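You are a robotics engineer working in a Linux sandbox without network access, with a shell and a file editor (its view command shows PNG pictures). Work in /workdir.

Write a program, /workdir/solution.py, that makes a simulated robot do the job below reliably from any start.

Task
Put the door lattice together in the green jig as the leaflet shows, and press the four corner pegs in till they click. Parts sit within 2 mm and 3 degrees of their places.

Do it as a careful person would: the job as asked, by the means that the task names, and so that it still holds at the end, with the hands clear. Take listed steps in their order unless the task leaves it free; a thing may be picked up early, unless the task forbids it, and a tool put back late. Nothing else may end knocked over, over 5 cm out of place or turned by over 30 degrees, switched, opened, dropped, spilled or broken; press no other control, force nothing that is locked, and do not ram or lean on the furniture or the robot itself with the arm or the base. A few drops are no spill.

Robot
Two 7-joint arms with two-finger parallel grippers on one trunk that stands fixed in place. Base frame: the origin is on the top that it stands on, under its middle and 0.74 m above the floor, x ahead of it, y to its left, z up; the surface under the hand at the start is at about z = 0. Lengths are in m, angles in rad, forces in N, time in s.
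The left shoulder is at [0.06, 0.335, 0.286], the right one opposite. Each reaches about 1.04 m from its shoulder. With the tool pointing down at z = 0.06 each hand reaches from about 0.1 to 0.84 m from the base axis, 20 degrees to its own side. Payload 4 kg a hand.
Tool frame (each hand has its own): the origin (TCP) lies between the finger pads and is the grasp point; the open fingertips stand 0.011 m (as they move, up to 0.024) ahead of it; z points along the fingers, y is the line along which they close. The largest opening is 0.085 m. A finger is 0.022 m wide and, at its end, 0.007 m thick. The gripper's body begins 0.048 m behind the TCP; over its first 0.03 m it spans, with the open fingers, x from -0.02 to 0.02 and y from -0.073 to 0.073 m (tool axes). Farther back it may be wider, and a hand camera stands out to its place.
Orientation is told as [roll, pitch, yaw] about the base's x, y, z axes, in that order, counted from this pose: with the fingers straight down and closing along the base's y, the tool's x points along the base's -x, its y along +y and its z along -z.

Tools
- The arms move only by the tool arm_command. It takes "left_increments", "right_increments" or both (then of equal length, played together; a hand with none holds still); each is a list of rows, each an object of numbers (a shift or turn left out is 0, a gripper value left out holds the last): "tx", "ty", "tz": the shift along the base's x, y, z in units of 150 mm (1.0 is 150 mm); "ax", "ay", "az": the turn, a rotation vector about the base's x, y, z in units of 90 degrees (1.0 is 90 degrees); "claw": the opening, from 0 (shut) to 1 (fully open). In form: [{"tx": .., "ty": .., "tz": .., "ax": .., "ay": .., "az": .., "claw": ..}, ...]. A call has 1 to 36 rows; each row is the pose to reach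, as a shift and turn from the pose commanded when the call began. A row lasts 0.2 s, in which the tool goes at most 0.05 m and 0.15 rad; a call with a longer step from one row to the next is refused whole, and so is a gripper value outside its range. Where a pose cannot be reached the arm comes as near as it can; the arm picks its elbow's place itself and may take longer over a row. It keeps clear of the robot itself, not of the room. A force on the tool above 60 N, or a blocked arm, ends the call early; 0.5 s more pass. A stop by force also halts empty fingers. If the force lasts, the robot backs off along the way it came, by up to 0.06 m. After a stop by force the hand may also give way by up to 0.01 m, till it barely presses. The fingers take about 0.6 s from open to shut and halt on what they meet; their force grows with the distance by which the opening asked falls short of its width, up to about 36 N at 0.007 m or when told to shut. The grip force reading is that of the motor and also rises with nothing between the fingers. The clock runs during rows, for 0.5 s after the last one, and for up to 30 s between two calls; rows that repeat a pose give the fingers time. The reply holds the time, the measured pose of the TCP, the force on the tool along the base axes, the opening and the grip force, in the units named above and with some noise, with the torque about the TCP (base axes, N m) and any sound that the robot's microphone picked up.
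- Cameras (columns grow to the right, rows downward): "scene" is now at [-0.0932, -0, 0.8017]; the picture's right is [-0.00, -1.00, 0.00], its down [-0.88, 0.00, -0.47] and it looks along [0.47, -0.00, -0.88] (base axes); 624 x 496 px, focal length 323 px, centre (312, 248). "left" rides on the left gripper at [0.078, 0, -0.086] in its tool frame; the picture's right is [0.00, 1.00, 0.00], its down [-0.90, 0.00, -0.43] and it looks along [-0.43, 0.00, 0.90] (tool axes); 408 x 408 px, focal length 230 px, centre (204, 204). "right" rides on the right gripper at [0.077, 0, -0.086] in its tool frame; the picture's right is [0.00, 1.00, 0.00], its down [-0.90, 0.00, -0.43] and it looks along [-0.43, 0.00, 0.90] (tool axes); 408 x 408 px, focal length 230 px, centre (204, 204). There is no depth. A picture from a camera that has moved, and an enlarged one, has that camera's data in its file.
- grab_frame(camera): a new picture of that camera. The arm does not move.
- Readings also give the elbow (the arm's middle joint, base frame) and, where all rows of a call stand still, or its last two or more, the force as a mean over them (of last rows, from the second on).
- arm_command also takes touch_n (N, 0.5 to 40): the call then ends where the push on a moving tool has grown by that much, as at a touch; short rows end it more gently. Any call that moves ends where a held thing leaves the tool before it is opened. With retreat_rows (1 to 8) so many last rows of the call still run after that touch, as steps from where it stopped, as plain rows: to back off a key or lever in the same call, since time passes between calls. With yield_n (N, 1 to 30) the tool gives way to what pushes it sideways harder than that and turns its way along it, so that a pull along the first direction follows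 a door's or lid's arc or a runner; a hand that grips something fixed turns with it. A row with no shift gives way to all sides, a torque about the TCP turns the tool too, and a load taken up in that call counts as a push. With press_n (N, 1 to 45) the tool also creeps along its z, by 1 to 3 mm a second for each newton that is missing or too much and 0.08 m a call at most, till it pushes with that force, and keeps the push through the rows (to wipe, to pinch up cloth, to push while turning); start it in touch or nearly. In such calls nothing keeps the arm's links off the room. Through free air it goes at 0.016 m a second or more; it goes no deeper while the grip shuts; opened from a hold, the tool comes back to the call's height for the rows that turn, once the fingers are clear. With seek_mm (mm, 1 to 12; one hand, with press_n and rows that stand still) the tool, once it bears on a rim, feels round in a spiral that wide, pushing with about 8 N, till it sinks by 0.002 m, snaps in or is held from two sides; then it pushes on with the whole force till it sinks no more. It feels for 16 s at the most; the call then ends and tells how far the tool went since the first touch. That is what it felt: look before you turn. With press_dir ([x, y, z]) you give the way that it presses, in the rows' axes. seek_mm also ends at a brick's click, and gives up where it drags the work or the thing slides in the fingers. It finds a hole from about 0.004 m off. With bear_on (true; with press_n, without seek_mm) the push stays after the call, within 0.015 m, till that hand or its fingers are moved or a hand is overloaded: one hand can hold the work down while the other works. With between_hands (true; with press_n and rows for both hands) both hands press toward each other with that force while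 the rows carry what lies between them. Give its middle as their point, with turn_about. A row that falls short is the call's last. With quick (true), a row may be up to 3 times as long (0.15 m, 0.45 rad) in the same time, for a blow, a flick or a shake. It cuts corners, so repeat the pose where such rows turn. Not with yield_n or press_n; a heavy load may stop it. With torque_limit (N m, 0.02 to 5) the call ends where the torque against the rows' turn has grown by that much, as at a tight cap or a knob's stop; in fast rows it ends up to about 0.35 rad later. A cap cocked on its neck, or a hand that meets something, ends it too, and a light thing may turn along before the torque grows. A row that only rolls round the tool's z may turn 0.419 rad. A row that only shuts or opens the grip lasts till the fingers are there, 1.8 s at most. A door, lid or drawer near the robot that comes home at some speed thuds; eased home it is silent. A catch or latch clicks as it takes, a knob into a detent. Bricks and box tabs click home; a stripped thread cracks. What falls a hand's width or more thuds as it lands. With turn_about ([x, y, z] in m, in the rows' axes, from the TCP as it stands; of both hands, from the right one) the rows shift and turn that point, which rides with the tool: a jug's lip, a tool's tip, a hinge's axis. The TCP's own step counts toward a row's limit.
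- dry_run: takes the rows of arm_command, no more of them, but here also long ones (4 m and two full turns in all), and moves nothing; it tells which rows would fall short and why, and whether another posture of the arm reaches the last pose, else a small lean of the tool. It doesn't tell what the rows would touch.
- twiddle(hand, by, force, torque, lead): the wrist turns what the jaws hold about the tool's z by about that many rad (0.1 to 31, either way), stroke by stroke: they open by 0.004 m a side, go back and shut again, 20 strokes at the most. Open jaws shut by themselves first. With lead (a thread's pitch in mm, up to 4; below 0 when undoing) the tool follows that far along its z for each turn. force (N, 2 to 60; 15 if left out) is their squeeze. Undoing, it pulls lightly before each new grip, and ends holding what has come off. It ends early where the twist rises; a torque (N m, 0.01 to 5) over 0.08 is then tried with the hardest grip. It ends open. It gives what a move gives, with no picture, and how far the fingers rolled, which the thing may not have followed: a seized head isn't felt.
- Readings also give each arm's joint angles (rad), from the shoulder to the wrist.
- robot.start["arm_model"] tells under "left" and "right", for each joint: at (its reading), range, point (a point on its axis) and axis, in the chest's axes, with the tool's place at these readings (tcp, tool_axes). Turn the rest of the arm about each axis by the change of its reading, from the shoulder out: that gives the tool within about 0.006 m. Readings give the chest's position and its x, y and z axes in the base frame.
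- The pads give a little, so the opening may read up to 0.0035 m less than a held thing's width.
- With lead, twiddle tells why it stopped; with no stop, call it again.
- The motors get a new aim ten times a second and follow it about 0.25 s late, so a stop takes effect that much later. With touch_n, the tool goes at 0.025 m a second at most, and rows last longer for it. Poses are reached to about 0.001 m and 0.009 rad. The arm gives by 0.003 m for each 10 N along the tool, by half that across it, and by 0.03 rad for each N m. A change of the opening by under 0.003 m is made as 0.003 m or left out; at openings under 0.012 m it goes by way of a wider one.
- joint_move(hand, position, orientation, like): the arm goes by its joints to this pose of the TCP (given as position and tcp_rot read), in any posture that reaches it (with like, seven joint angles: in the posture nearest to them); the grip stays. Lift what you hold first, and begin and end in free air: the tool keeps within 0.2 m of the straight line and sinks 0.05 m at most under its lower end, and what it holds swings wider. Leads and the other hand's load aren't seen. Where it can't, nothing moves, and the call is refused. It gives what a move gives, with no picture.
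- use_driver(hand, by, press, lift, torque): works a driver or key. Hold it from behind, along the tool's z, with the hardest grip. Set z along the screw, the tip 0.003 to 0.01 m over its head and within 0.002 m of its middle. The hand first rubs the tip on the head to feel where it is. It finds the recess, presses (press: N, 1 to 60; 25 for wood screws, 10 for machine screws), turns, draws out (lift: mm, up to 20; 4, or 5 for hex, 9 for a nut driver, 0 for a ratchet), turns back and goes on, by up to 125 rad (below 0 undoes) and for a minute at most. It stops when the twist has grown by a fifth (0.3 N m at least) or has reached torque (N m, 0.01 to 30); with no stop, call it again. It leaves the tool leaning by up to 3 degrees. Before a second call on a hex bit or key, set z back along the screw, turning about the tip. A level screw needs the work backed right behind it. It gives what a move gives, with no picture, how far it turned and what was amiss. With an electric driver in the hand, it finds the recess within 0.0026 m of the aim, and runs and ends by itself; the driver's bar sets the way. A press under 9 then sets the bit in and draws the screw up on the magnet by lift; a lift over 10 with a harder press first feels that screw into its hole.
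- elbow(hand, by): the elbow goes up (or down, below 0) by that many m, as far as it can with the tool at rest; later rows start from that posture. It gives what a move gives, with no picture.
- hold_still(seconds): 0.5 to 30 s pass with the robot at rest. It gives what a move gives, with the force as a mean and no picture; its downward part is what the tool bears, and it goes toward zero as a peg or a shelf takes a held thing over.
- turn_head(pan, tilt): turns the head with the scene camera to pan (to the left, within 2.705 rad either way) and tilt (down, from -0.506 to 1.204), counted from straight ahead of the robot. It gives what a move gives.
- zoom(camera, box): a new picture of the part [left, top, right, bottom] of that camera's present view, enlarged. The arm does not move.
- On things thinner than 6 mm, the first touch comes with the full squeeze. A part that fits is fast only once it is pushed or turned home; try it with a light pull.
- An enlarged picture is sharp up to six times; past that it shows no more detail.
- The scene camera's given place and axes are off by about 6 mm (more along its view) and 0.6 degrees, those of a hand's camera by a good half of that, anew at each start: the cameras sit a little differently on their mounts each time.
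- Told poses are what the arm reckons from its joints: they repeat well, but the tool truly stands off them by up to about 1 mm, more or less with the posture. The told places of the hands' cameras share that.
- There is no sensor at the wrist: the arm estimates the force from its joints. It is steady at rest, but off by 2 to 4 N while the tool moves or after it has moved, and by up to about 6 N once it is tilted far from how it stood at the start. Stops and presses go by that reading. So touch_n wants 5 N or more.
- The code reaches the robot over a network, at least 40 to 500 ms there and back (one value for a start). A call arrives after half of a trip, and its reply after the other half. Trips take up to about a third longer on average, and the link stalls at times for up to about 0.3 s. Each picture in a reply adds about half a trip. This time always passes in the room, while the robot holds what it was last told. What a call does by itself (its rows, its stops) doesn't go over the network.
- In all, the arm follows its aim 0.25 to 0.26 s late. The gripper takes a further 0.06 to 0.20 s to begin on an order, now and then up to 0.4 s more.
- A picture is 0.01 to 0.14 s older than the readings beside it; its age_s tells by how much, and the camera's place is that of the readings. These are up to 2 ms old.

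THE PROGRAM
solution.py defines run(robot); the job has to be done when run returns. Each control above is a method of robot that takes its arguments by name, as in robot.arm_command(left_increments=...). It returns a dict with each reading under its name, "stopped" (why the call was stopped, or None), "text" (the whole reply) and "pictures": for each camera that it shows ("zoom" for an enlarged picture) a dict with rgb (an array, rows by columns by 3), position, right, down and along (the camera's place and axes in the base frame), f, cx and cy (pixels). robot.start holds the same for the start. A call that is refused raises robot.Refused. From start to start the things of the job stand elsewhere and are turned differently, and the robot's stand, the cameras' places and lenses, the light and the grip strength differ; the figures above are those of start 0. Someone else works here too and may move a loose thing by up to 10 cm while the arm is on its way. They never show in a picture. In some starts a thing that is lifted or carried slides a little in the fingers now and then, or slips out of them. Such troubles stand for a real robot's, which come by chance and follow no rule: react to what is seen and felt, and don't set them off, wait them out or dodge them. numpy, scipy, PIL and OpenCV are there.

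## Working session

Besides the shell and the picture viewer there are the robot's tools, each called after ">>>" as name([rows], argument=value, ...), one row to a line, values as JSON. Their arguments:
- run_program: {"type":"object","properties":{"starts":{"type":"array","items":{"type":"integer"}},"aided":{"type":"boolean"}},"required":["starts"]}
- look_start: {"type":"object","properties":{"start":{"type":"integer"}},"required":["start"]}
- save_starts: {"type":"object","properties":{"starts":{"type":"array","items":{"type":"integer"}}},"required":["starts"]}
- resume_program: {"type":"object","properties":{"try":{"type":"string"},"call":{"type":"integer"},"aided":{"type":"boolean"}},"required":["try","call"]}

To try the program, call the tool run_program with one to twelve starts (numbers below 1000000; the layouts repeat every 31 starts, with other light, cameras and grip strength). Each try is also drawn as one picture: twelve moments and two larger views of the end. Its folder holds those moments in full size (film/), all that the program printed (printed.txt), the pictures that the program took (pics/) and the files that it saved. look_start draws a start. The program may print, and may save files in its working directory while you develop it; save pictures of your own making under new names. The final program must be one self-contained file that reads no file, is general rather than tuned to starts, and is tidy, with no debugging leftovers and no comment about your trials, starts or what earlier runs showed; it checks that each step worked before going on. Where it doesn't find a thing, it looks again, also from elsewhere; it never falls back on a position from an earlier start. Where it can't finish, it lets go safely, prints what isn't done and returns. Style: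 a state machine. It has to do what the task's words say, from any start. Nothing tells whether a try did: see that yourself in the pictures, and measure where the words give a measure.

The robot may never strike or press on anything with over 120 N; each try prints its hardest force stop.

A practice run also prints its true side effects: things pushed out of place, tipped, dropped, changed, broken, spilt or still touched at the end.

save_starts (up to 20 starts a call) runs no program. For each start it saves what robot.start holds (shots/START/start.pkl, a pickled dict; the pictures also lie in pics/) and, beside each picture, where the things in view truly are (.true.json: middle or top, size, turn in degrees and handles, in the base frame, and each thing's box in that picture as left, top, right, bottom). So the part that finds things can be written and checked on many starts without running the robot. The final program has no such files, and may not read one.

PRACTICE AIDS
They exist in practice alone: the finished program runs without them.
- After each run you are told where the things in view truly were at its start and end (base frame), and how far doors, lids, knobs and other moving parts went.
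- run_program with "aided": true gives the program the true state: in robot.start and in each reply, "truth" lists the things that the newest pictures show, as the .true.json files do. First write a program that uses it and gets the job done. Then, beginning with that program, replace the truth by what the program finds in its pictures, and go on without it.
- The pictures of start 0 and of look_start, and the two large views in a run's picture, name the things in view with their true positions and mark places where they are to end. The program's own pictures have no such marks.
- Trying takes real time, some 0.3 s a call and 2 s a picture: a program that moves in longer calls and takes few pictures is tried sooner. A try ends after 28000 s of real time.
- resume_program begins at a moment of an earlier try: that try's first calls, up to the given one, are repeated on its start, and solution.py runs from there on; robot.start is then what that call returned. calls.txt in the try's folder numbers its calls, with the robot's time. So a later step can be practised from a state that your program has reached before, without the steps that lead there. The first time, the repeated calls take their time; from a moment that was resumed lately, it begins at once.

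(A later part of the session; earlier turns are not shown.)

```bash
cd /workdir && n=$(grep -n "corner peg slipped" runs/015_start40/log.txt | head -1 | cut -d: -f1); sed -n "$((n-14)),\$p" runs/015_start40/log.txt | grep -E "errand|TROUBLE|astray|laid|grip|turned|down|insert |held|seen" | cut -c1-150 | head -100
```

```text
   seen blockU(439,-181,11 q0.99) pegS(338,-140,7 q0.79)
   errand right pegS(338,-140,7 q0.79) lay_down None cost 2.50 open 26 [134.39 -22.5    0.  ] [-5.08  0.   24.46]
   down -0.1508089968958598 0.9144495764478601 [1.1, -0.8, -0.5]
   grip 14.0 26.3 [1.3, -0.8, -1.7]
STATE lay_down t 1157 tries 4
   call 524 arm_command | stopped in row 7 (right hand): the held thing left the tool; the commanded pose is now the measured one | ["right joints all
TROUBLE a corner peg slipped out of the fingers
   astray [ 340.03 -139.89   36.84] 4 pegS(292,-96,7 q0.87)
   errand right pegS(292,-96,7 q0.87) lay_down None cost 2.50 open 26 [138.37 -22.5    0.  ] [-5.08 -0.   24.46]
   down 0.14919352413915107 0.43218310560784673 [0.6, 0.6, -0.8]
   grip 14.0 26.6 [0.5, 0.6, -0.7]
STATE lay_down t 1194 tries 5
   call 540 arm_command | stopped in row 4 (right hand): the held thing left the tool; the commanded pose is now the measured one | ["right joints all
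TROUBLE a corner peg slipped out of the fingers
   astray [ 298.46 -101.73   67.8 ] 4
   errand right pegD(305,-108,11 q0.96) lay_down None cost 2.58 open 26 [-90. -15.   0.] [ 2.58 -0.   16.31]
   seen pegD(304,-109,11 q0.70)
   errand right pegD(304,-109,11 q0.70) lay_down None cost 2.58 open 26 [-90. -15.   0.] [ 2.58 -0.   16.31]
   down 0.17673089449839544 0.726705897062133 [-0.6, 0.7, -0.5]
   grip 14.0 26.7 [-0.6, 0.7, -0.5]
STATE lay_down t 1257 tries 7
   laid 9.278140761912756 [2.1, -1.8, 0.2]
   seen
   seen pegS(313,313,7 q1.00)
   errand left pegS(313,313,7 q1.00) lay_down None cost 2.50 open 26 [133.88 -22.5    0.  ] [ 5.08  0.   20.25]
   down 0.04919068019069994 0.7119364879341863 [0.5, 1.7, -1.4]
   grip 14.0 27.6 [0.7, 1.7, -1.3]
STATE lay_down t 1315 tries 7
   laid 3.9000027348234276 [0.1, 1.8, -1.3]
   errand left pegS(310,320,7 q1.00) lay_down None cost 2.50 open 26 [135.  -22.5   0. ] [ 5.08  0.   20.25]
   seen pegS(309,318,7 q0.96)
   errand left pegS(309,318,7 q0.96) lay_down None cost 2.50 open 26 [132.59 -22.5    0.  ] [ 5.08  0.   20.25]
   down -0.05080919085701657 0.633216872499704 [0.7, 2.6, -1.0]
   grip 14.0 27.2 [1.0, 2.5, -1.0]
STATE lay_down t 1348 tries 8
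   laid 3.5000026058535916 [0.3, 2.5, -0.4]
   errand left pegS(310,320,7 q1.00) lay_down None cost 2.50 open 26 [135.  -22.5   0. ] [ 5.08  0.   20.25]
   seen pegS(311,322,7 q0.92)
   errand left pegS(311,322,7 q0.92) lay_down None cost 2.50 open 26 [134.  -22.5   0. ] [ 5.08  0.   20.25]
   down 0.24919081689918354 0.5471903602867952 [0.6, 1.7, -0.2]
   grip 13.6 27.0 [0.9, 1.9, 0.2]
STATE lay_down t 1377 tries 9
   laid 3.8000025980080983 [0.9, 1.9, -0.9]
   errand left pegS(310,320,7 q1.00) lay_down None cost 2.50 open 26 [135.  -22.5   0. ] [ 5.08  0.   20.25]
   seen pegS(310,319,7 q0.89)
   errand left pegS(310,319,7 q0.89) lay_down None cost 2.50 open 26 [134.63 -22.5    0.  ] [ 5.08 -0.   20.25]
   down -0.3508087338202903 0.5749928568039054 [0.3, 1.3, -0.8]
   grip 13.6 27.3 [0.8, 2.4, -1.1]
STATE lay_down t 1410 tries 10
   laid 3.6000021488130987 [0.2, 1.2, 1.7]
   errand left pegS(310,320,7 q1.00) lay_down None cost 2.50 open 26 [135.  -22.5   0. ] [ 5.08  0.   20.25]
   seen pegS(310,319,7 q1.00)
   errand left pegS(310,319,7 q1.00) lay_down None cost 2.50 open 26 [134.88 -22.5    0.  ] [ 5.08  0.   20.25]
   down 0.1491912336607365 1.1901915721752026 [1.0, 1.8, -2.4]
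   grip 13.6 26.6 [0.9, 1.8, -2.4]
STATE lay_down t 1441 tries 11
   laid 3.9000021814190218 [-0.2, 1.6, -0.1]
   errand left pegS(310,320,7 q1.00) lay_down None cost 2.50 open 26 [135.  -22.5   0. ] [ 5.08  0.   20.25]
   seen pegS(311,320,7 q0.92)
   errand left pegS(311,320,7 q0.92) lay_down None cost 2.50 open 26 [135.57 -22.5    0.  ] [ 5.08  0.   20.25]
   down -0.05080959895676501 0.49783740221922396 [0.3, 1.7, -0.5]
   grip 13.6 27.3 [0.2, 1.6, -0.6]
STATE lay_down t 1471 tries 12
   laid 3.7000030138500257 [0.1, 1.0, -0.8]
   errand left pegS(310,320,7 q1.00) lay_down None cost 2.50 open 26 [135.  -22.5   0. ] [ 5.08  0.   20.25]
   seen pegS(309,320,7 q0.79)
   errand left pegS(309,320,7 q0.79) lay_down None cost 2.50 open 26 [134.66 -22.5    0.  ] [ 5.08 -0.   20.25]
   down 0.44919085750678295 0.7980791671468311 [-1.3, 1.6, -0.6]
   grip 13.6 26.2 [-1.0, 1.5, -0.8]
STATE lay_down t 1503 tries 13
   laid 4.0000025575266625 [-0.3, -0.5, -1.0]
   errand left pegS(310,320,7 q1.00) lay_down None cost 2.50 open 26 [135.  -22.5   0. ] [ 5.08  0.   20.25]
   seen pegS(309,319,7 q0.96)
   errand left pegS(309,319,7 q0.96) lay_down None cost 2.50 open 26 [138.75 -22.5    0.  ] [ 5.08  0.   20.25]
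   down 0.1491907901377612 0.41111020025930917 [0.8, 1.5, -1.1]
   grip 13.6 26.2 [0.6, 1.4, -1.0]
STATE lay_down t 1534 tries 14
   laid 3.700002624834279 [1.0, 0.6, -0.6]
   errand left pegS(310,320,7 q1.00) lay_down None cost 2.50 open 26 [135.  -22.5   0. ] [ 5.08  0.   20.25]
   seen pegS(310,320,7 q0.88)
   errand left pegS(310,320,7 q0.88) lay_down None cost 2.50 open 26 [134.53 -22.5    0.  ] [ 5.08  0.   20.25]
   down 0.14919078197344476 0.3323313752098538 [-0.3, 1.1, -0.8]
   grip 13.6 27.3 [-0.3, 1.1, -0.9]
STATE lay_down t 1562 tries 15
   laid 3.600002632958902 [-0.1, 1.6, 0.9]
   errand left pegS(310,320,7 q1.00) lay_down None cost 2.50 open 26 [135.  -22.5   0. ] [ 5.08  0.   20.25]
   seen pegS(311,318,7 q0.68)
   errand left pegS(311,318,7 q0.68) lay_down None cost 2.50 open 26 [132.96 -22.5    0.  ] [ 5.08  0.   20.25]
   down -0.35080919262019117 0.7870307883236743 [0.1, 2.2, -1.1]
   grip 13.6 26.7 [0.1, 2.1, -1.2]
STATE lay_down t 1595 tries 16
   laid 4.000002607485502 [0.5, 1.0, -1.0]
   errand left pegS(310,320,7 q1.00) lay_down None cost 2.50 open 26 [135.  -22.5   0. ] [ 5.08  0.   20.25]
   seen pegS(309,320,7 q1.00)
   errand left pegS(309,320,7 q1.00) lay_down None cost 2.50 open 26 [135.29 -22.5    0.  ] [ 5.08  0.   20.25]
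   down -0.45080930820193266 0.6525991649511205 [1.8, 0.9, -0.7]
   grip 13.6 26.7 [1.6, 1.2, -0.7]
STATE lay_down t 1626 tries 17
   laid 4.00000272319076 [0.2, 1.7, 1.2]
   errand left pegS(310,320,7 q1.00) lay_down None cost 2.50 open 26 [135.  -22.5   0. ] [ 5.08  0.   20.25]
```

```bash
cd /workdir && ls && wc -l src/*.py && cat src/a_geom.py src/b_shapes.py
```

```text
build.py
dev.py
e1.py
ed.py
lib.py
o1.txt
o2.txt
o3.txt
old
pics
replay.py
rp.py
runs
sheet.py
shots
solution.py
src
start0
t1.py
t10.py
t11.py
t12.py
t13.py
t14.py
t15.py
t16.py
t17.py
t18.py
t19.py
t2.py
t20.py
t21.py
t22.py
t23.py
t24.py
t25.py
t26.py
t3.py
t4.py
t5.py
t6.py
t7.py
t8.py
t9.py
   144 src/a_geom.py
   169 src/b_shapes.py
   253 src/c_vision.py
   366 src/d_detect.py
   302 src/e_arm.py
   119 src/f_bench.py
   246 src/g_plan.py
   583 src/h_job.py
    59 src/z_dev.py
  2241 total
import contextlib
import copy
import itertools
import math
from dataclasses import dataclass, field
from functools import cached_property, lru_cache

import cv2
import numpy as np
from scipy import ndimage
from scipy.spatial.transform import Rotation

MM = 0.001
DEG = math.pi / 180
UP = np.array([0.0, 0.0, 1.0])


# ---------------------------------------------------------------- poses

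def pose(xyz=(0, 0, 0), turn=(0, 0, 0)):
    """4 x 4 pose from a shift and a rotation vector."""
    T = np.eye(4)
    T[:3, :3] = cv2.Rodrigues(np.array(turn, float))[0]
    T[:3, 3] = xyz
    return T


def flat(x, y, z=0.0, yaw=0.0):
    return pose((x, y, z), (0, 0, yaw))


def inverse(T):
    out = np.eye(4)
    out[:3, :3] = T[:3, :3].T
    out[:3, 3] = -T[:3, :3].T @ T[:3, 3]
    return out


def carry(T, points):
    return np.asarray(points, float) @ T[:3, :3].T + T[:3, 3]


def shifted(T, by):
    out = T.copy()
    out[:3, 3] += by
    return out


def turn_of(T):
    return Rotation.from_matrix(T[:3, :3]).as_rotvec()


def heading(T):
    return math.atan2(T[1, 0], T[0, 0])


def wrap(angle, period=2 * math.pi):
    return (angle + period / 2) % period - period / 2


def unit(v):
    return v / np.maximum(np.linalg.norm(v, axis=-1, keepdims=True), 1e-12)


# ---------------------------------------------------------------- solids

class Solid:
    """A convex solid, lofted through rings of corners that rise along z."""

    def __init__(self, rings):
        rings = np.array(rings, float)
        after = np.roll(rings, -1, axis=1)
        sides = unit(np.cross(after[:-1] - rings[:-1], rings[1:] - rings[:-1]))
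        cap = np.tile(UP, (1, rings.shape[1], 1))
        self.corners = rings.reshape(-1, 3)
        self.normals = np.vstack([sides.reshape(-1, 3), -UP, UP])
        self.offsets = (self.corners @ self.normals.T).max(axis=0)
        round_it = np.stack([rings, after, np.vstack([-cap, sides]), np.vstack([sides, cap])], axis=2)
        up_it = np.stack([rings[:-1], rings[1:], sides, np.roll(sides, 1, axis=1)], axis=2)
        # An edge is its two ends and the normals of its two faces.
        self.edges = np.vstack([round_it.reshape(-1, 4, 3), up_it.reshape(-1, 4, 3)])


def box(x, y, z, top=0.0, bottom=0.0):
    """A box over these spans; top and bottom are the chamfers of those faces."""
    (x0, x1), (y0, y1), (z0, z1) = sorted(x), sorted(y), sorted(z)
    levels = sorted({(z0, bottom), (z0 + bottom, 0), (z1 - top, 0), (z1, top)})
    return Solid([[(x0 + c, y0 + c, h), (x1 - c, y0 + c, h), (x1 - c, y1 - c, h), (x0 + c, y1 - c, h)]
                  for h, c in levels])


def circle(x, y, z, radius, count=16):
    a = np.arange(count) * 2 * math.pi / count
    return np.stack([x + radius * np.cos(a), y + radius * np.sin(a), np.full(count, z)], axis=1)


def turned(profile):
    """A round solid from (height, radius) pairs."""
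    return Solid([circle(0, 0, z, r) for z, r in profile])


class Body:
    """A union of convex solids given in mm, with round holes (x, y, z, radius) in faces that look up."""

    def __init__(self, solids, holes=(), colour=None):
        self.colour = colour
        most = max(len(s.offsets) for s in solids)
        self.normals = np.array([np.resize(s.normals, (most, 3)) for s in solids])
        self.offsets = np.array([np.resize(s.offsets, most) for s in solids]) * MM
        self.edges = np.vstack([s.edges for s in solids]) * np.array([MM, MM, 1, 1])[:, None]
        self.corners = np.vstack([s.corners for s in solids]) * MM
        self.low, self.high = self.corners.min(axis=0), self.corners.max(axis=0)
        rims = [circle(*hole, count=12) * MM for hole in holes]
        self.rims = np.array([(a, b, (a + b) / 2 - rim.mean(axis=0))
                              for rim in rims for a, b in zip(rim, np.roll(rim, -1, axis=0))]).reshape(-1, 3, 3)

    def strike(self, eye, points):
        """Where the rays from eye to the points first meet the body (1 is at the point, inf is never)."""
        rays = points - eye
        rays = np.where(rays == 0, 1e-12, rays)
        a, b = (self.low - eye) / rays, (self.high - eye) / rays
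        near = np.minimum(a, b).max(axis=1) <= np.maximum(a, b).min(axis=1)
        out = np.full(len(points), np.inf)
        if near.any():
            slope = (rays[near] @ self.normals.reshape(-1, 3).T).reshape(-1, *self.offsets.shape)
            slope[slope == 0] = 1e-12
            t = (self.offsets - self.normals @ eye) / slope
            enter = np.where(slope < 0, t, -np.inf).max(axis=2)
            leave = np.where(slope > 0, t, np.inf).min(axis=2)
            out[near] = np.where((enter <= leave) & (leave > 0), enter, np.inf).min(axis=1)
        return out

    def distance(self, points):
        """A lower bound of the points' distance from the body, below 0 inside it."""
        side = (points @ self.normals.reshape(-1, 3).T).reshape(-1, *self.offsets.shape) - self.offsets
        return side.max(axis=2).min(axis=1)

    def contour(self, eye):
        """The edges at which a solid turns away from the eye: ends, outward directions, and which are rims."""
        a, b, n1, n2 = self.edges.transpose(1, 0, 2)
        keep = (((eye - a) * n1).sum(axis=1) > 0) != (((eye - a) * n2).sum(axis=1) > 0)
        rims = self.rims[unit(eye - self.rims[:, 0])[:, 2] > 0.5]
        return (np.vstack([a[keep], rims[:, 0]]), np.vstack([b[keep], rims[:, 1]]),
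                np.vstack([(n1 + n2)[keep], -rims[:, 2]]), np.arange(keep.sum() + len(rims)) >= keep.sum())


# ---------------------------------------------------------------- the things of the job

WIDE, THIN, HEIGHT = 19.8, 11.8, 18.0
PLATE_TOP = 12.0
WIDE_NOTCH, THIN_NOTCH = 20.7, 12.7
PEG_RADIUS, PEG_HEAD, PEG_SHAFT = 7.0, 11.0, 16.0


def notched_bar(length, width, above, below, holes, colour):
    """A bar along x about its middle; above and below list its half-lap notches as (place, width)."""
    solids = []
    for notches, z, chamfer in ((above, (0, HEIGHT / 2), dict(top=1)), (below, (-HEIGHT / 2, 0), dict(bottom=1))):
        ends = [-length / 2, *(at + side * size / 2 for at, size in sorted(notches) for side in (-1, 1)), length / 2]
        solids += [box(x, (-width / 2, width / 2), z, **chamfer) for x in zip(ends[::2], ends[1::2])]
    return Body(solids, holes, colour)


def cradles():
    solids, z = [], (PLATE_TOP, PLATE_TOP + 8)
    for end in (-1, 1):
        for y, half in ((-88, 10.4), (0, 6.4), (88, 10.4)):
            solids.append(box((end * 140.6, end * 152.3), (y - half - 8, y + half + 8), z, top=2.2))
            solids += [box((end * 130.6, end * 140.6), (y + s * half, y + s * (half + 8)), z, top=2.2) for s in (-1, 1)]
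    return Body(solids, colour="pale")


def tip_reach(gap):
    """How far the fingertips stand ahead of the TCP at an opening."""
    return math.sqrt(0.05715 ** 2 - (gap / 2 - 0.005) ** 2) - 0.0325


def gripper_boxes(gap):
    """Spans in mm, in the tool frame, that enclose the fingers, their links and the palm."""
    half, tip = gap / 2 / MM, tip_reach(gap) / MM
    spans = [((-22, 22), (-45, 45), (-80, -48)), ((-38, 38), (-45, 45), (-84, -80)), ((-53, 53), (-53, 53), (-150, -84))]
    for s in (-1, 1):
        spans += [((-11, 11), (s * half, s * (half + 7.5)), (tip - 38, tip)),
                  ((-8, 8), (s * half, s * (half + 13)), (tip - 38, tip - 11)),
                  ((-15, 15), (s * half, s * (half + 28)), (tip - 50, tip - 30)),
                  ((-20, 20), (s * max(half - 20, min(half, 8)), s * max(half + 31, 62)), (-80, tip - 48))]
    return spans


WRIST_BOXES = [((55, 100), (-48, 48), (-115, -70)), ((-48, 48), (-48, 48), (-350, -150))]
LONG_NOTCHES = [(s * x, size) for s in (-1, 1) for x, size in ((24, THIN_NOTCH), (72, THIN_NOTCH), (118, WIDE_NOTCH))]
SHORT_ABOVE = [(-44, THIN_NOTCH), (44, THIN_NOTCH)]
SHORT_BELOW = [(-88, WIDE_NOTCH), (0, THIN_NOTCH), (88, WIDE_NOTCH)]

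# A peg's origin is under its head, and its z runs from the tip to the head.
SHAPES = {
    "rail": notched_bar(280, WIDE, LONG_NOTCHES, [], [(x, 0, 0, 3.3) for x in (-118, 118)], "red"),
    "dark": notched_bar(280, THIN, LONG_NOTCHES, [], [], "dark"),
    "stile": notched_bar(220, WIDE, SHORT_ABOVE, SHORT_BELOW, [(x, 0, HEIGHT / 2, 3.3) for x in (-88, 88)], "red"),
    "pale": notched_bar(220, THIN, SHORT_ABOVE, SHORT_BELOW, [], "pale"),
    "peg": Body([turned([(0, 7.1), (PEG_HEAD - 1.5, 7.1), (PEG_HEAD, 5.6)]),
                 turned([(-PEG_SHAFT, 1.7), (3 - PEG_SHAFT, 3.05), (0, 3.05)])], colour="pale"),
    "block": Body([box((-76, 76), (-22, 22), (-11, 11))], [(x, 0, 11, 3.8) for x in (-57, -19, 19, 57)], "brown"),
    "plate": Body([box((-158, 158), (-122, 122), (0, PLATE_TOP), top=0.6)], colour="green"),
    "cradles": cradles(),
    "leaflet": Body([Solid([[(x + lean, y, z) for x, y in ((-4, -215), (200 - lean, -215), (200 - lean, 215), (-4, 215))]
                            for z, lean in ((0, 0), (255, 165))])]),
    "post": Body([turned([(0, 50), (330, 50)])]),
    "hand": Body([box(*spans) for spans in gripper_boxes(0.02) + WRIST_BOXES]),
    "trunk": Body([box((-50, 50), (-50, 50), (0, 20)), box((-35, 35), (-26, 26), (20, 320))]),
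}
BARS = ("rail", "dark", "stile", "pale")
NAMES = dict(rail="long frame rail", dark="long lattice bar", stile="short frame stile", pale="short lattice bar", peg="corner peg")


@dataclass(eq=False)
class Thing:
    """Something with a shape and a pose."""
    kind: str
    pose: np.ndarray
    quality: float = 1.0

    @property
    def body(self):
        return SHAPES[self.kind]

    @property
    def middle(self):
        return self.pose[:3, 3]

    @property
    def corners(self):
        return carry(self.pose, self.body.corners)

    @property
    def upward(self):
        """Of the thing's own axes and their opposites, the one that points up most."""
        axis = self.pose[:3, np.argmax(np.abs(self.pose[2, :3]))]
        return axis * np.sign(axis[2])

    @property
    def aloft(self):
        """Whether the thing is held up by something other than the table."""
        return self.corners[:, 2].max() - np.ptp(self.corners @ self.upward) > 3 * MM

    @property
    def on_end(self):
        return self.kind == "peg" and abs(self.pose[2, 2]) > 0.7

    def held_by(self, tool):
        """The thing in a tool's frame. A peg on end, being round, is taken to face the tool."""
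        held = self.seen_from(inverse(tool))
        if self.on_end:
            held.pose = held.pose @ flat(0, 0, 0, math.atan2(-held.pose[1, 0], held.pose[1, 1]))
        return held

    def spine(self, beyond=0.0, count=15):
        """Points along the thing's long axis, from end to end and a little beyond."""
        axis = np.eye(3)[np.argmax(self.body.high - self.body.low)]
        return carry(self.pose, np.outer(np.linspace(self.body.low @ axis - beyond, self.body.high @ axis + beyond, count), axis))

    def seen_from(self, frame):
        """The thing whose pose is given in a frame, in the axes in which that frame is given."""
        return Thing(self.kind, frame @ self.pose, self.quality)


def clearance(points, things, most=0.02):
    """The least distance from the points to the things, up to most."""
    least = most
    for thing in things:
        local = carry(inverse(thing.pose), points)
        near = np.maximum(thing.body.low - local, local - thing.body.high).max(axis=1) < least
        if near.any():
            least = min(least, thing.body.distance(local[near]).min())
    return least


def lattice_places():
    """The leaflet's steps: each part's kind and pose in the jig, whose x runs along the rails."""
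    level = (PLATE_TOP + HEIGHT / 2) * MM

    def along(y, roll=0.0):
        return pose((0, y * MM, level), (roll, 0, 0))

    def across(x):
        return flat(x * MM, 0, level, math.pi / 2)

    return [[Thing("rail", along(y)) for y in (-88, 88)],
            [Thing("dark", along(0))],
            [Thing("stile", across(x)) for x in (118, -118)],
            [Thing("pale", across(x)) for x in (72, 24, -24, -72)],
            [Thing("dark", along(y, math.pi)) for y in (-44, 44)],
            [Thing("peg", flat(x * MM, y * MM, (PLATE_TOP + HEIGHT) * MM)) for x in (118, -118) for y in (-88, 88)]]


@lru_cache(maxsize=None)
def gripper_body(gap_mm):
    """The gripper as it hides things from its camera, with a margin."""
    return Body([box(*[(min(span) - 1.5, max(span) + 1.5) for span in spans]) for spans in gripper_boxes(gap_mm * MM)])


@lru_cache(maxsize=None)
def gripper_points(gap_mm):
    """Points on the gripper, its camera and the wrist, closest together at the fingertips."""
    points = []
    for spans in gripper_boxes(gap_mm * MM) + WRIST_BOXES:
        step = 4 if max(spans[2]) > -10 else 20
        axes = [np.linspace(*span, int(abs(span[1] - span[0]) / step) + 2) for span in spans]
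        grid = np.stack(np.meshgrid(*axes, indexing="ij"), axis=-1)
        outer = np.ones(grid.shape[:3], bool)
        outer[1:-1, 1:-1, 1:-1] = False
        points.append(grid[outer])
    return np.vstack(points) * MM
```

```bash
cd /workdir && cat src/g_plan.py
```

```text
# ---------------------------------------------------------------- planning

FINGER_HALF = 11 * MM
RELEASE = 5 * MM
PASSING_PLAY = 16 * MM
PEG_START = 8 * MM
SHAFT_WIDTH = 6 * MM
# Ways to open round a thing: the play beside it and the least room to other things, in mm, and what that costs.
OPENINGS = ((6, 3, 0), (4, 3, 0.2), (3, 3, 0.5), (3, 2, 1.2), (2.5, 1, 2.5), (2, -0.5, 5))


@dataclass
class Grasp:
    """A tool pose on a thing, the thing's width between the fingers, and how awkward the grasp is."""
    tool: np.ndarray
    width: float
    cost: float


@dataclass
class Errand:
    """An arm takes a thing with a grasp, for a place in the jig or, with None, for somewhere else."""
    arm: Arm
    thing: Thing
    grasp: Grasp
    opening: float
    room: float
    cost: float
    place: Thing = None


def pinch(point, yaw, tilt, width, room, aside=0.0):
    """The tool pose that holds a point between the pads, aside of their middle, and reaches room below it."""
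    depth = (room - FINGER_HALF * abs(math.sin(tilt)) - aside * math.sin(tilt)) / math.cos(tilt)
    return stance(point, yaw, tilt) @ pose((-aside, 0, depth - tip_reach(width)))


def bar_grasps(bar, up=None):
    """Grasps across a bar, from the face that is up."""
    up = bar.upward if up is None else up
    width, height = (np.ptp(bar.corners @ axis) for axis in (np.cross(up, bar.pose[:3, 0]), up))
    for axis in (bar.pose[:3, 0], -bar.pose[:3, 0]):
        frame = pose(bar.middle)
        frame[:3, :3] = np.stack([axis, np.cross(up, axis), up], axis=1)
        for offset in np.arange(-96, 97, 6) * MM:
            if abs(offset) < bar.body.high[0] - 0.03:
                for tilt in (0, 15, -15, 30, -25):
                    tool = pinch((-offset, 0, height / 2 - 6 * MM), 0, tilt * DEG, width, min(7 * MM, height - 8 * MM))
                    yield Grasp(frame @ tool, width, (offset / 0.07) ** 2 + abs(tilt) / 30)


def peg_grasps(peg):
    head, axis = carry(peg.pose, (0, 0, PEG_HEAD / 2 * MM)), peg.pose[:3, 2]
    width, length = 2 * PEG_RADIUS * MM, (PEG_HEAD + PEG_SHAFT) * MM
    room = head[2] - peg.corners[:, 2].min() - 0.8 * MM
    if peg.on_end:
        for yaw, tilt in itertools.product(np.arange(0, 360, 30) * DEG, (0, -15 * DEG)):
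            yield Grasp(pinch(head, yaw, tilt, width, min(room, 5 * MM), 4 * MM), width, 0.0)
            if axis[2] < 0:
                yield Grasp(pinch(carry(peg.pose, (0, 0, -0.01)), yaw, tilt, SHAFT_WIDTH, 7 * MM), SHAFT_WIDTH, 1.0)
        return
    for yaw in math.atan2(-axis[1], -axis[0]) + np.array([0, math.pi]):
        for tilt, aside, cost in ((-22.5, 0, 0.0), (-19, 0, 0.3), (-26, 0, 0.3), (0, 0, 0.0), (15, 0, 0.3), (60, -6, 0.2),
                                  (0, 7, 1.0), (0, -7, 1.0)):
            yield Grasp(pinch(head, yaw, tilt * DEG, width, room, aside * MM), width, cost)
        yield Grasp(pinch(carry(peg.pose, (0, 0, -FINGER_HALF - 2 * MM)), yaw, 0, SHAFT_WIDTH, room), SHAFT_WIDTH, 1.2)
        for (tilt, aside), askew in itertools.product(((0, 0), (0, 7), (0, -7), (24, -6), (-24, 6)), (0, 12, -12, 24, -24)):
            tool = pinch(peg.spine().mean(axis=0), yaw + (90 + askew) * DEG, tilt * DEG, length, room, aside * MM)
            yield Grasp(tool, length, 1.5 + abs(tilt) / 48 + abs(aside) / 14 + abs(askew) / 30)


def hand_room(tool, gap, things):
    """The least distance from the hand to the things and to the table, which the fingers may touch."""
    points = gripper_points(round(gap / MM))
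    placed = carry(tool, points)
    return min(clearance(placed, things), (placed[:, 2] + 8 * MM * (points[:, 2] > -0.04)).min())


def best_goal(arm, start, held, gap, goals, things, limit=math.inf):
    """Of the goals for a held thing, the easiest one at which the hand has room to let go: (cost, goal or None)."""
    twist, tools = arm.posture(start)[3], [(goal @ inverse(held.pose), goal) for goal in goals]
    options = [(arm.effort(tool) + 0.05 * abs(arm.posture(tool)[3] - twist), tool, goal) for tool, goal in tools if tool[2, 2] < -0.2]
    for cost, tool, goal in sorted(options, key=lambda option: option[0]):
        if cost < limit and hand_room(tool, gap + RELEASE, things) > (0.3 if held.kind == "peg" else 1.5) * MM:
            return cost, goal
    return math.inf, None


def room_to_take(bench, thing, tool, opening):
    """The room that the open hand has round a loose thing. The fingers may touch what the thing lies on."""
    above_plate = thing.corners[:, 2].min() > (PLATE_TOP - 1.5) * MM
    others = [other for other in bench.everything if other is not thing and not (above_plate and other.kind == "plate")]
    return hand_room(tool, opening, others)


def best_errand(bench, arms, thing, goals, place=None, limit=math.inf):
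    """The easiest way, cheaper than the limit, to bring a loose thing to one of the goals, or None."""
    others, best = [other for other in bench.everything if other is not thing], None
    for grasp in sorted((peg_grasps if thing.kind == "peg" else bar_grasps)(thing), key=lambda grasp: grasp.cost):
        for arm in arms:
            cost = grasp.cost + (arm.effort(grasp.tool) if grasp.cost < limit else 0)
            if cost >= limit:
                continue
            if place and thing.kind in BARS and not arm.sees(grasp.tool, thing.spine(4 * MM, 2), grasp.width).any():
                continue
            for play, room, extra in OPENINGS:
                opening = grasp.width + 2 * play * MM
                if cost + extra < limit and room_to_take(bench, thing, grasp.tool, opening) > room * MM:
                    held = thing.held_by(grasp.tool)
                    more, goal = best_goal(arm, grasp.tool, held, grasp.width, goals, others, limit - cost - extra)
                    if goal is not None:
                        limit = cost + extra + more
                        best = Errand(arm, thing, grasp, opening, room * MM, limit, place)
                    break
    return best


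def goals_in_jig(place):
    """The poses, in the jig, at which a part may be let go of for a place."""
    if place.kind == "peg":
        start = shifted(place.pose, UP * (PEG_SHAFT * MM - PEG_START))
        return [start @ flat(0, 0, 0, yaw) for yaw in np.arange(0, 360, 10) * DEG]
    return [place.pose @ flat(0, 0, 0, yaw) for yaw in (0, math.pi)]


def right_way_up(thing, place):
    return thing.kind == "peg" or thing.pose[2, 2] * place.pose[2, 2] > 0.7


def errand_into(bench, arms, thing, places, limit=math.inf):
    """The easiest way to put a loose thing straight into one of the places, or None."""
    best = None
    for place in places:
        if thing.kind == place.kind and right_way_up(thing, place):
            goals = [bench.jig @ goal for goal in goals_in_jig(place)]
            best = best_errand(bench, arms, thing, goals, place, best.cost if best else limit) or best
    return best


def goals_on_table(bench, thing):
    """Free poses on the table, on both sides of the jig, for a thing that keeps its side up; a peg on end leans over."""
    lying = laid_flat(thing)
    if thing.kind == "peg":
        lean = (62 if thing.pose[2, 2] > 0 else 242) if thing.on_end else 90
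        lying = resting("peg", 0, 0, 0, (0, lean * DEG, 0))
    lying = flat(0, 0, 0, -heading(lying.pose)) @ shifted(lying.pose, -lying.middle * [1, 1, 0])
    others, goals = [other for other in bench.everything if other is not thing], []
    spots = [(x, y) for x in np.arange(0.19, 0.52, 0.03) for y in np.arange(-0.56, 0.57, 0.02)]
    homes = [bench.jig[:2, 3] + [0.03, side * 0.22] for side in (1, -1)]
    if thing.kind == "peg":
        homes += [(0.3, 0.3), (0.3, -0.3)]
    for room in (0.05, 0.035, 0.025):
        for home, yaw in itertools.product(homes, np.arange(0, 360, 45) * DEG):
            poses = (flat(*spot, 0, yaw) @ lying for spot in sorted(spots, key=lambda spot: math.dist(spot, home))[:220])
            goals += itertools.islice((T for T in poses if clearance(Thing(thing.kind, T).spine(), others, 0.06) > room), 1)
        if len(goals) >= 8:
            break
    return goals


def handy_goals(bench, arms, thing, places):
    """Those free poses on the table from which a thing can easily go on into one of the places."""
    rest = copy.copy(bench)
    rest.loose = [other for other in bench.loose if other is not thing]
    return [goal for goal in goals_on_table(bench, thing) if errand_into(rest, arms, laid_flat(Thing(thing.kind, goal)), places, 2.0)]


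def facing(arm):
    """The direction, half up and half to an arm's side, from which its hand comes when a bar is passed over."""
    return unit(np.array([0, arm.side, 1.0]))


def goals_to_pass(bench, giver, bar, place):
    """Poses in the air at which a bar shows the other hand a face that is nearer to the one that belongs up."""
    level = laid_flat(bar)
    roll = math.atan2(level.pose[2, 1], level.pose[2, 2])
    height = max(thing.corners[:, 2].max() for thing in bench.built + bench.loose) + 0.06
    goals = []
    for x, side, yaw in itertools.product((0.41, 0.38), (1, -1), (0, math.pi)):
        goal = pose((x, bench.jig[1, 3] + side * 0.23, height), (-giver.side * 45 * DEG, 0, 0)) @ flat(0, 0, 0, yaw) @ pose(turn=(roll, 0, 0))
        nearer = place.pose[2, 2] * goal[:3, 2] @ facing(giver.rig.other(giver)) > -0.5
        if nearer and clearance(Thing(bar.kind, goal).spine(), bench.walls) > 0.018:
            goals.append(goal)
    return goals


def grasp_to_take_over(taker, bar, giver_tool, walls):
    """The easiest grasp on a bar that the other hand holds out, or None."""
    up = max((sign * axis for axis in bar.pose[:3, 1:3].T for sign in (1, -1)), key=lambda axis: axis @ facing(taker))
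    things = walls + [Thing("hand", giver_tool)]
    grasps = [(grasp.cost + taker.strain(grasp.tool), grasp) for grasp in bar_grasps(bar, up)]
    return next((grasp for cost, grasp in sorted(grasps, key=lambda pair: pair[0])
                 if cost < math.inf and hand_room(grasp.tool, grasp.width + PASSING_PLAY, things) > 0.012), None)


def route(arm, goal, bench):
    """Poses that take the hand and what it holds up, over the work and down to the goal, clear of the walls."""
    shape = gripper_points(round(arm.gap / MM))
    shape = np.vstack([shape[::3]] + ([arm.held.corners, arm.held.spine()] if arm.held else []))
    floor = max(thing.corners[:, 2].max() for thing in bench.built + bench.loose) + 0.02
    start, walls = arm.tool, bench.walls + arm.rig.other(arm).outfit
    need = min(0.015, *(clearance(carry(T, shape), walls) - 3 * MM for T in (start, goal)))

    def raised(T, extra):
        return shifted(T, UP * max(0.0, floor + extra - carry(T, shape)[:, 2].min()))

    def at(spot, T):
        return shifted(T, [*(spot[:2] - T[:2, 3]), 0])

    def upright(T):
        return stance(T[:3, 3], angles_of(T)[0])

    hubs = [bench.jig[:3, 3] + [0, arm.side * y, 0] for y in (0.0, -0.1, 0.15)] + [np.array([0.42, arm.side * 0.1, 0])]
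    for extra, first, last in itertools.product((0, 0.05, 0.12), ([], [upright(start)]), ([], [upright(goal)])):
        near, far = (first or [start])[0], (last or [goal])[0]
        for vias in [[], [at(goal[:3, 3], near)], [at(start[:3, 3], far)]] + [[at(hub, near), at(hub, far)] for hub in hubs]:
            keys = [raised(T, extra) for T in (start, *first, *vias, *last, goal)]
            poses = [T for a, b in zip(keys, keys[1:]) for T in arm.swing(a, b, 0.035)]
            easy = [arm.strain(T) < math.inf for T in poses]
            if not easy[-1] or easy != sorted(easy):
                continue
            points = np.vstack([carry(T, shape) for T in poses])
            if points[:, 2].min() > floor - 0.012 and clearance(points, walls) > need:
                up = straight(start, keys[0], 0.025) if keys[0][2, 3] > start[2, 3] + MM else []
                down = straight(keys[-1], goal, 0.025) if keys[-1][2, 3] > goal[2, 3] + MM else []
                return up + poses + down + [goal]
    return None


def vantages(arm, points, offsets, yaw, walls):
    """Tool poses, best first, from which the camera sees the points, standing about one of the offsets from them."""
    middle, options = np.mean(points, axis=0), []
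    for turn in (0, 30, -30, 60, -60, 90, -90, 135, -135, 180):
        back = -flat(0, 0, 0, yaw + turn * DEG)[:3, 0]
        for tilt in (10, 25, -10):
            tool = stance((0, 0, 0), yaw + turn * DEG, tilt * DEG)
            for far in (1.0, 1.3):
                for offset in offsets:
                    eye = middle + far * (offset + back * offset[2] * math.tan((17 - tilt) * DEG))
                    T = shifted(tool, eye - tool[:3, :3] @ arm.mount[:3, 3])
                    options.append((arm.strain(T) + abs(turn) / 60 + abs(tilt - 10) / 60 + 2 * (far - 1), T))
    for cost, tool in sorted(options, key=lambda option: option[0]):
        if cost < math.inf and arm.sees(tool, points, FULL_GAP).all() and hand_room(tool, FULL_GAP, walls) > 0.015:
            yield tool
```

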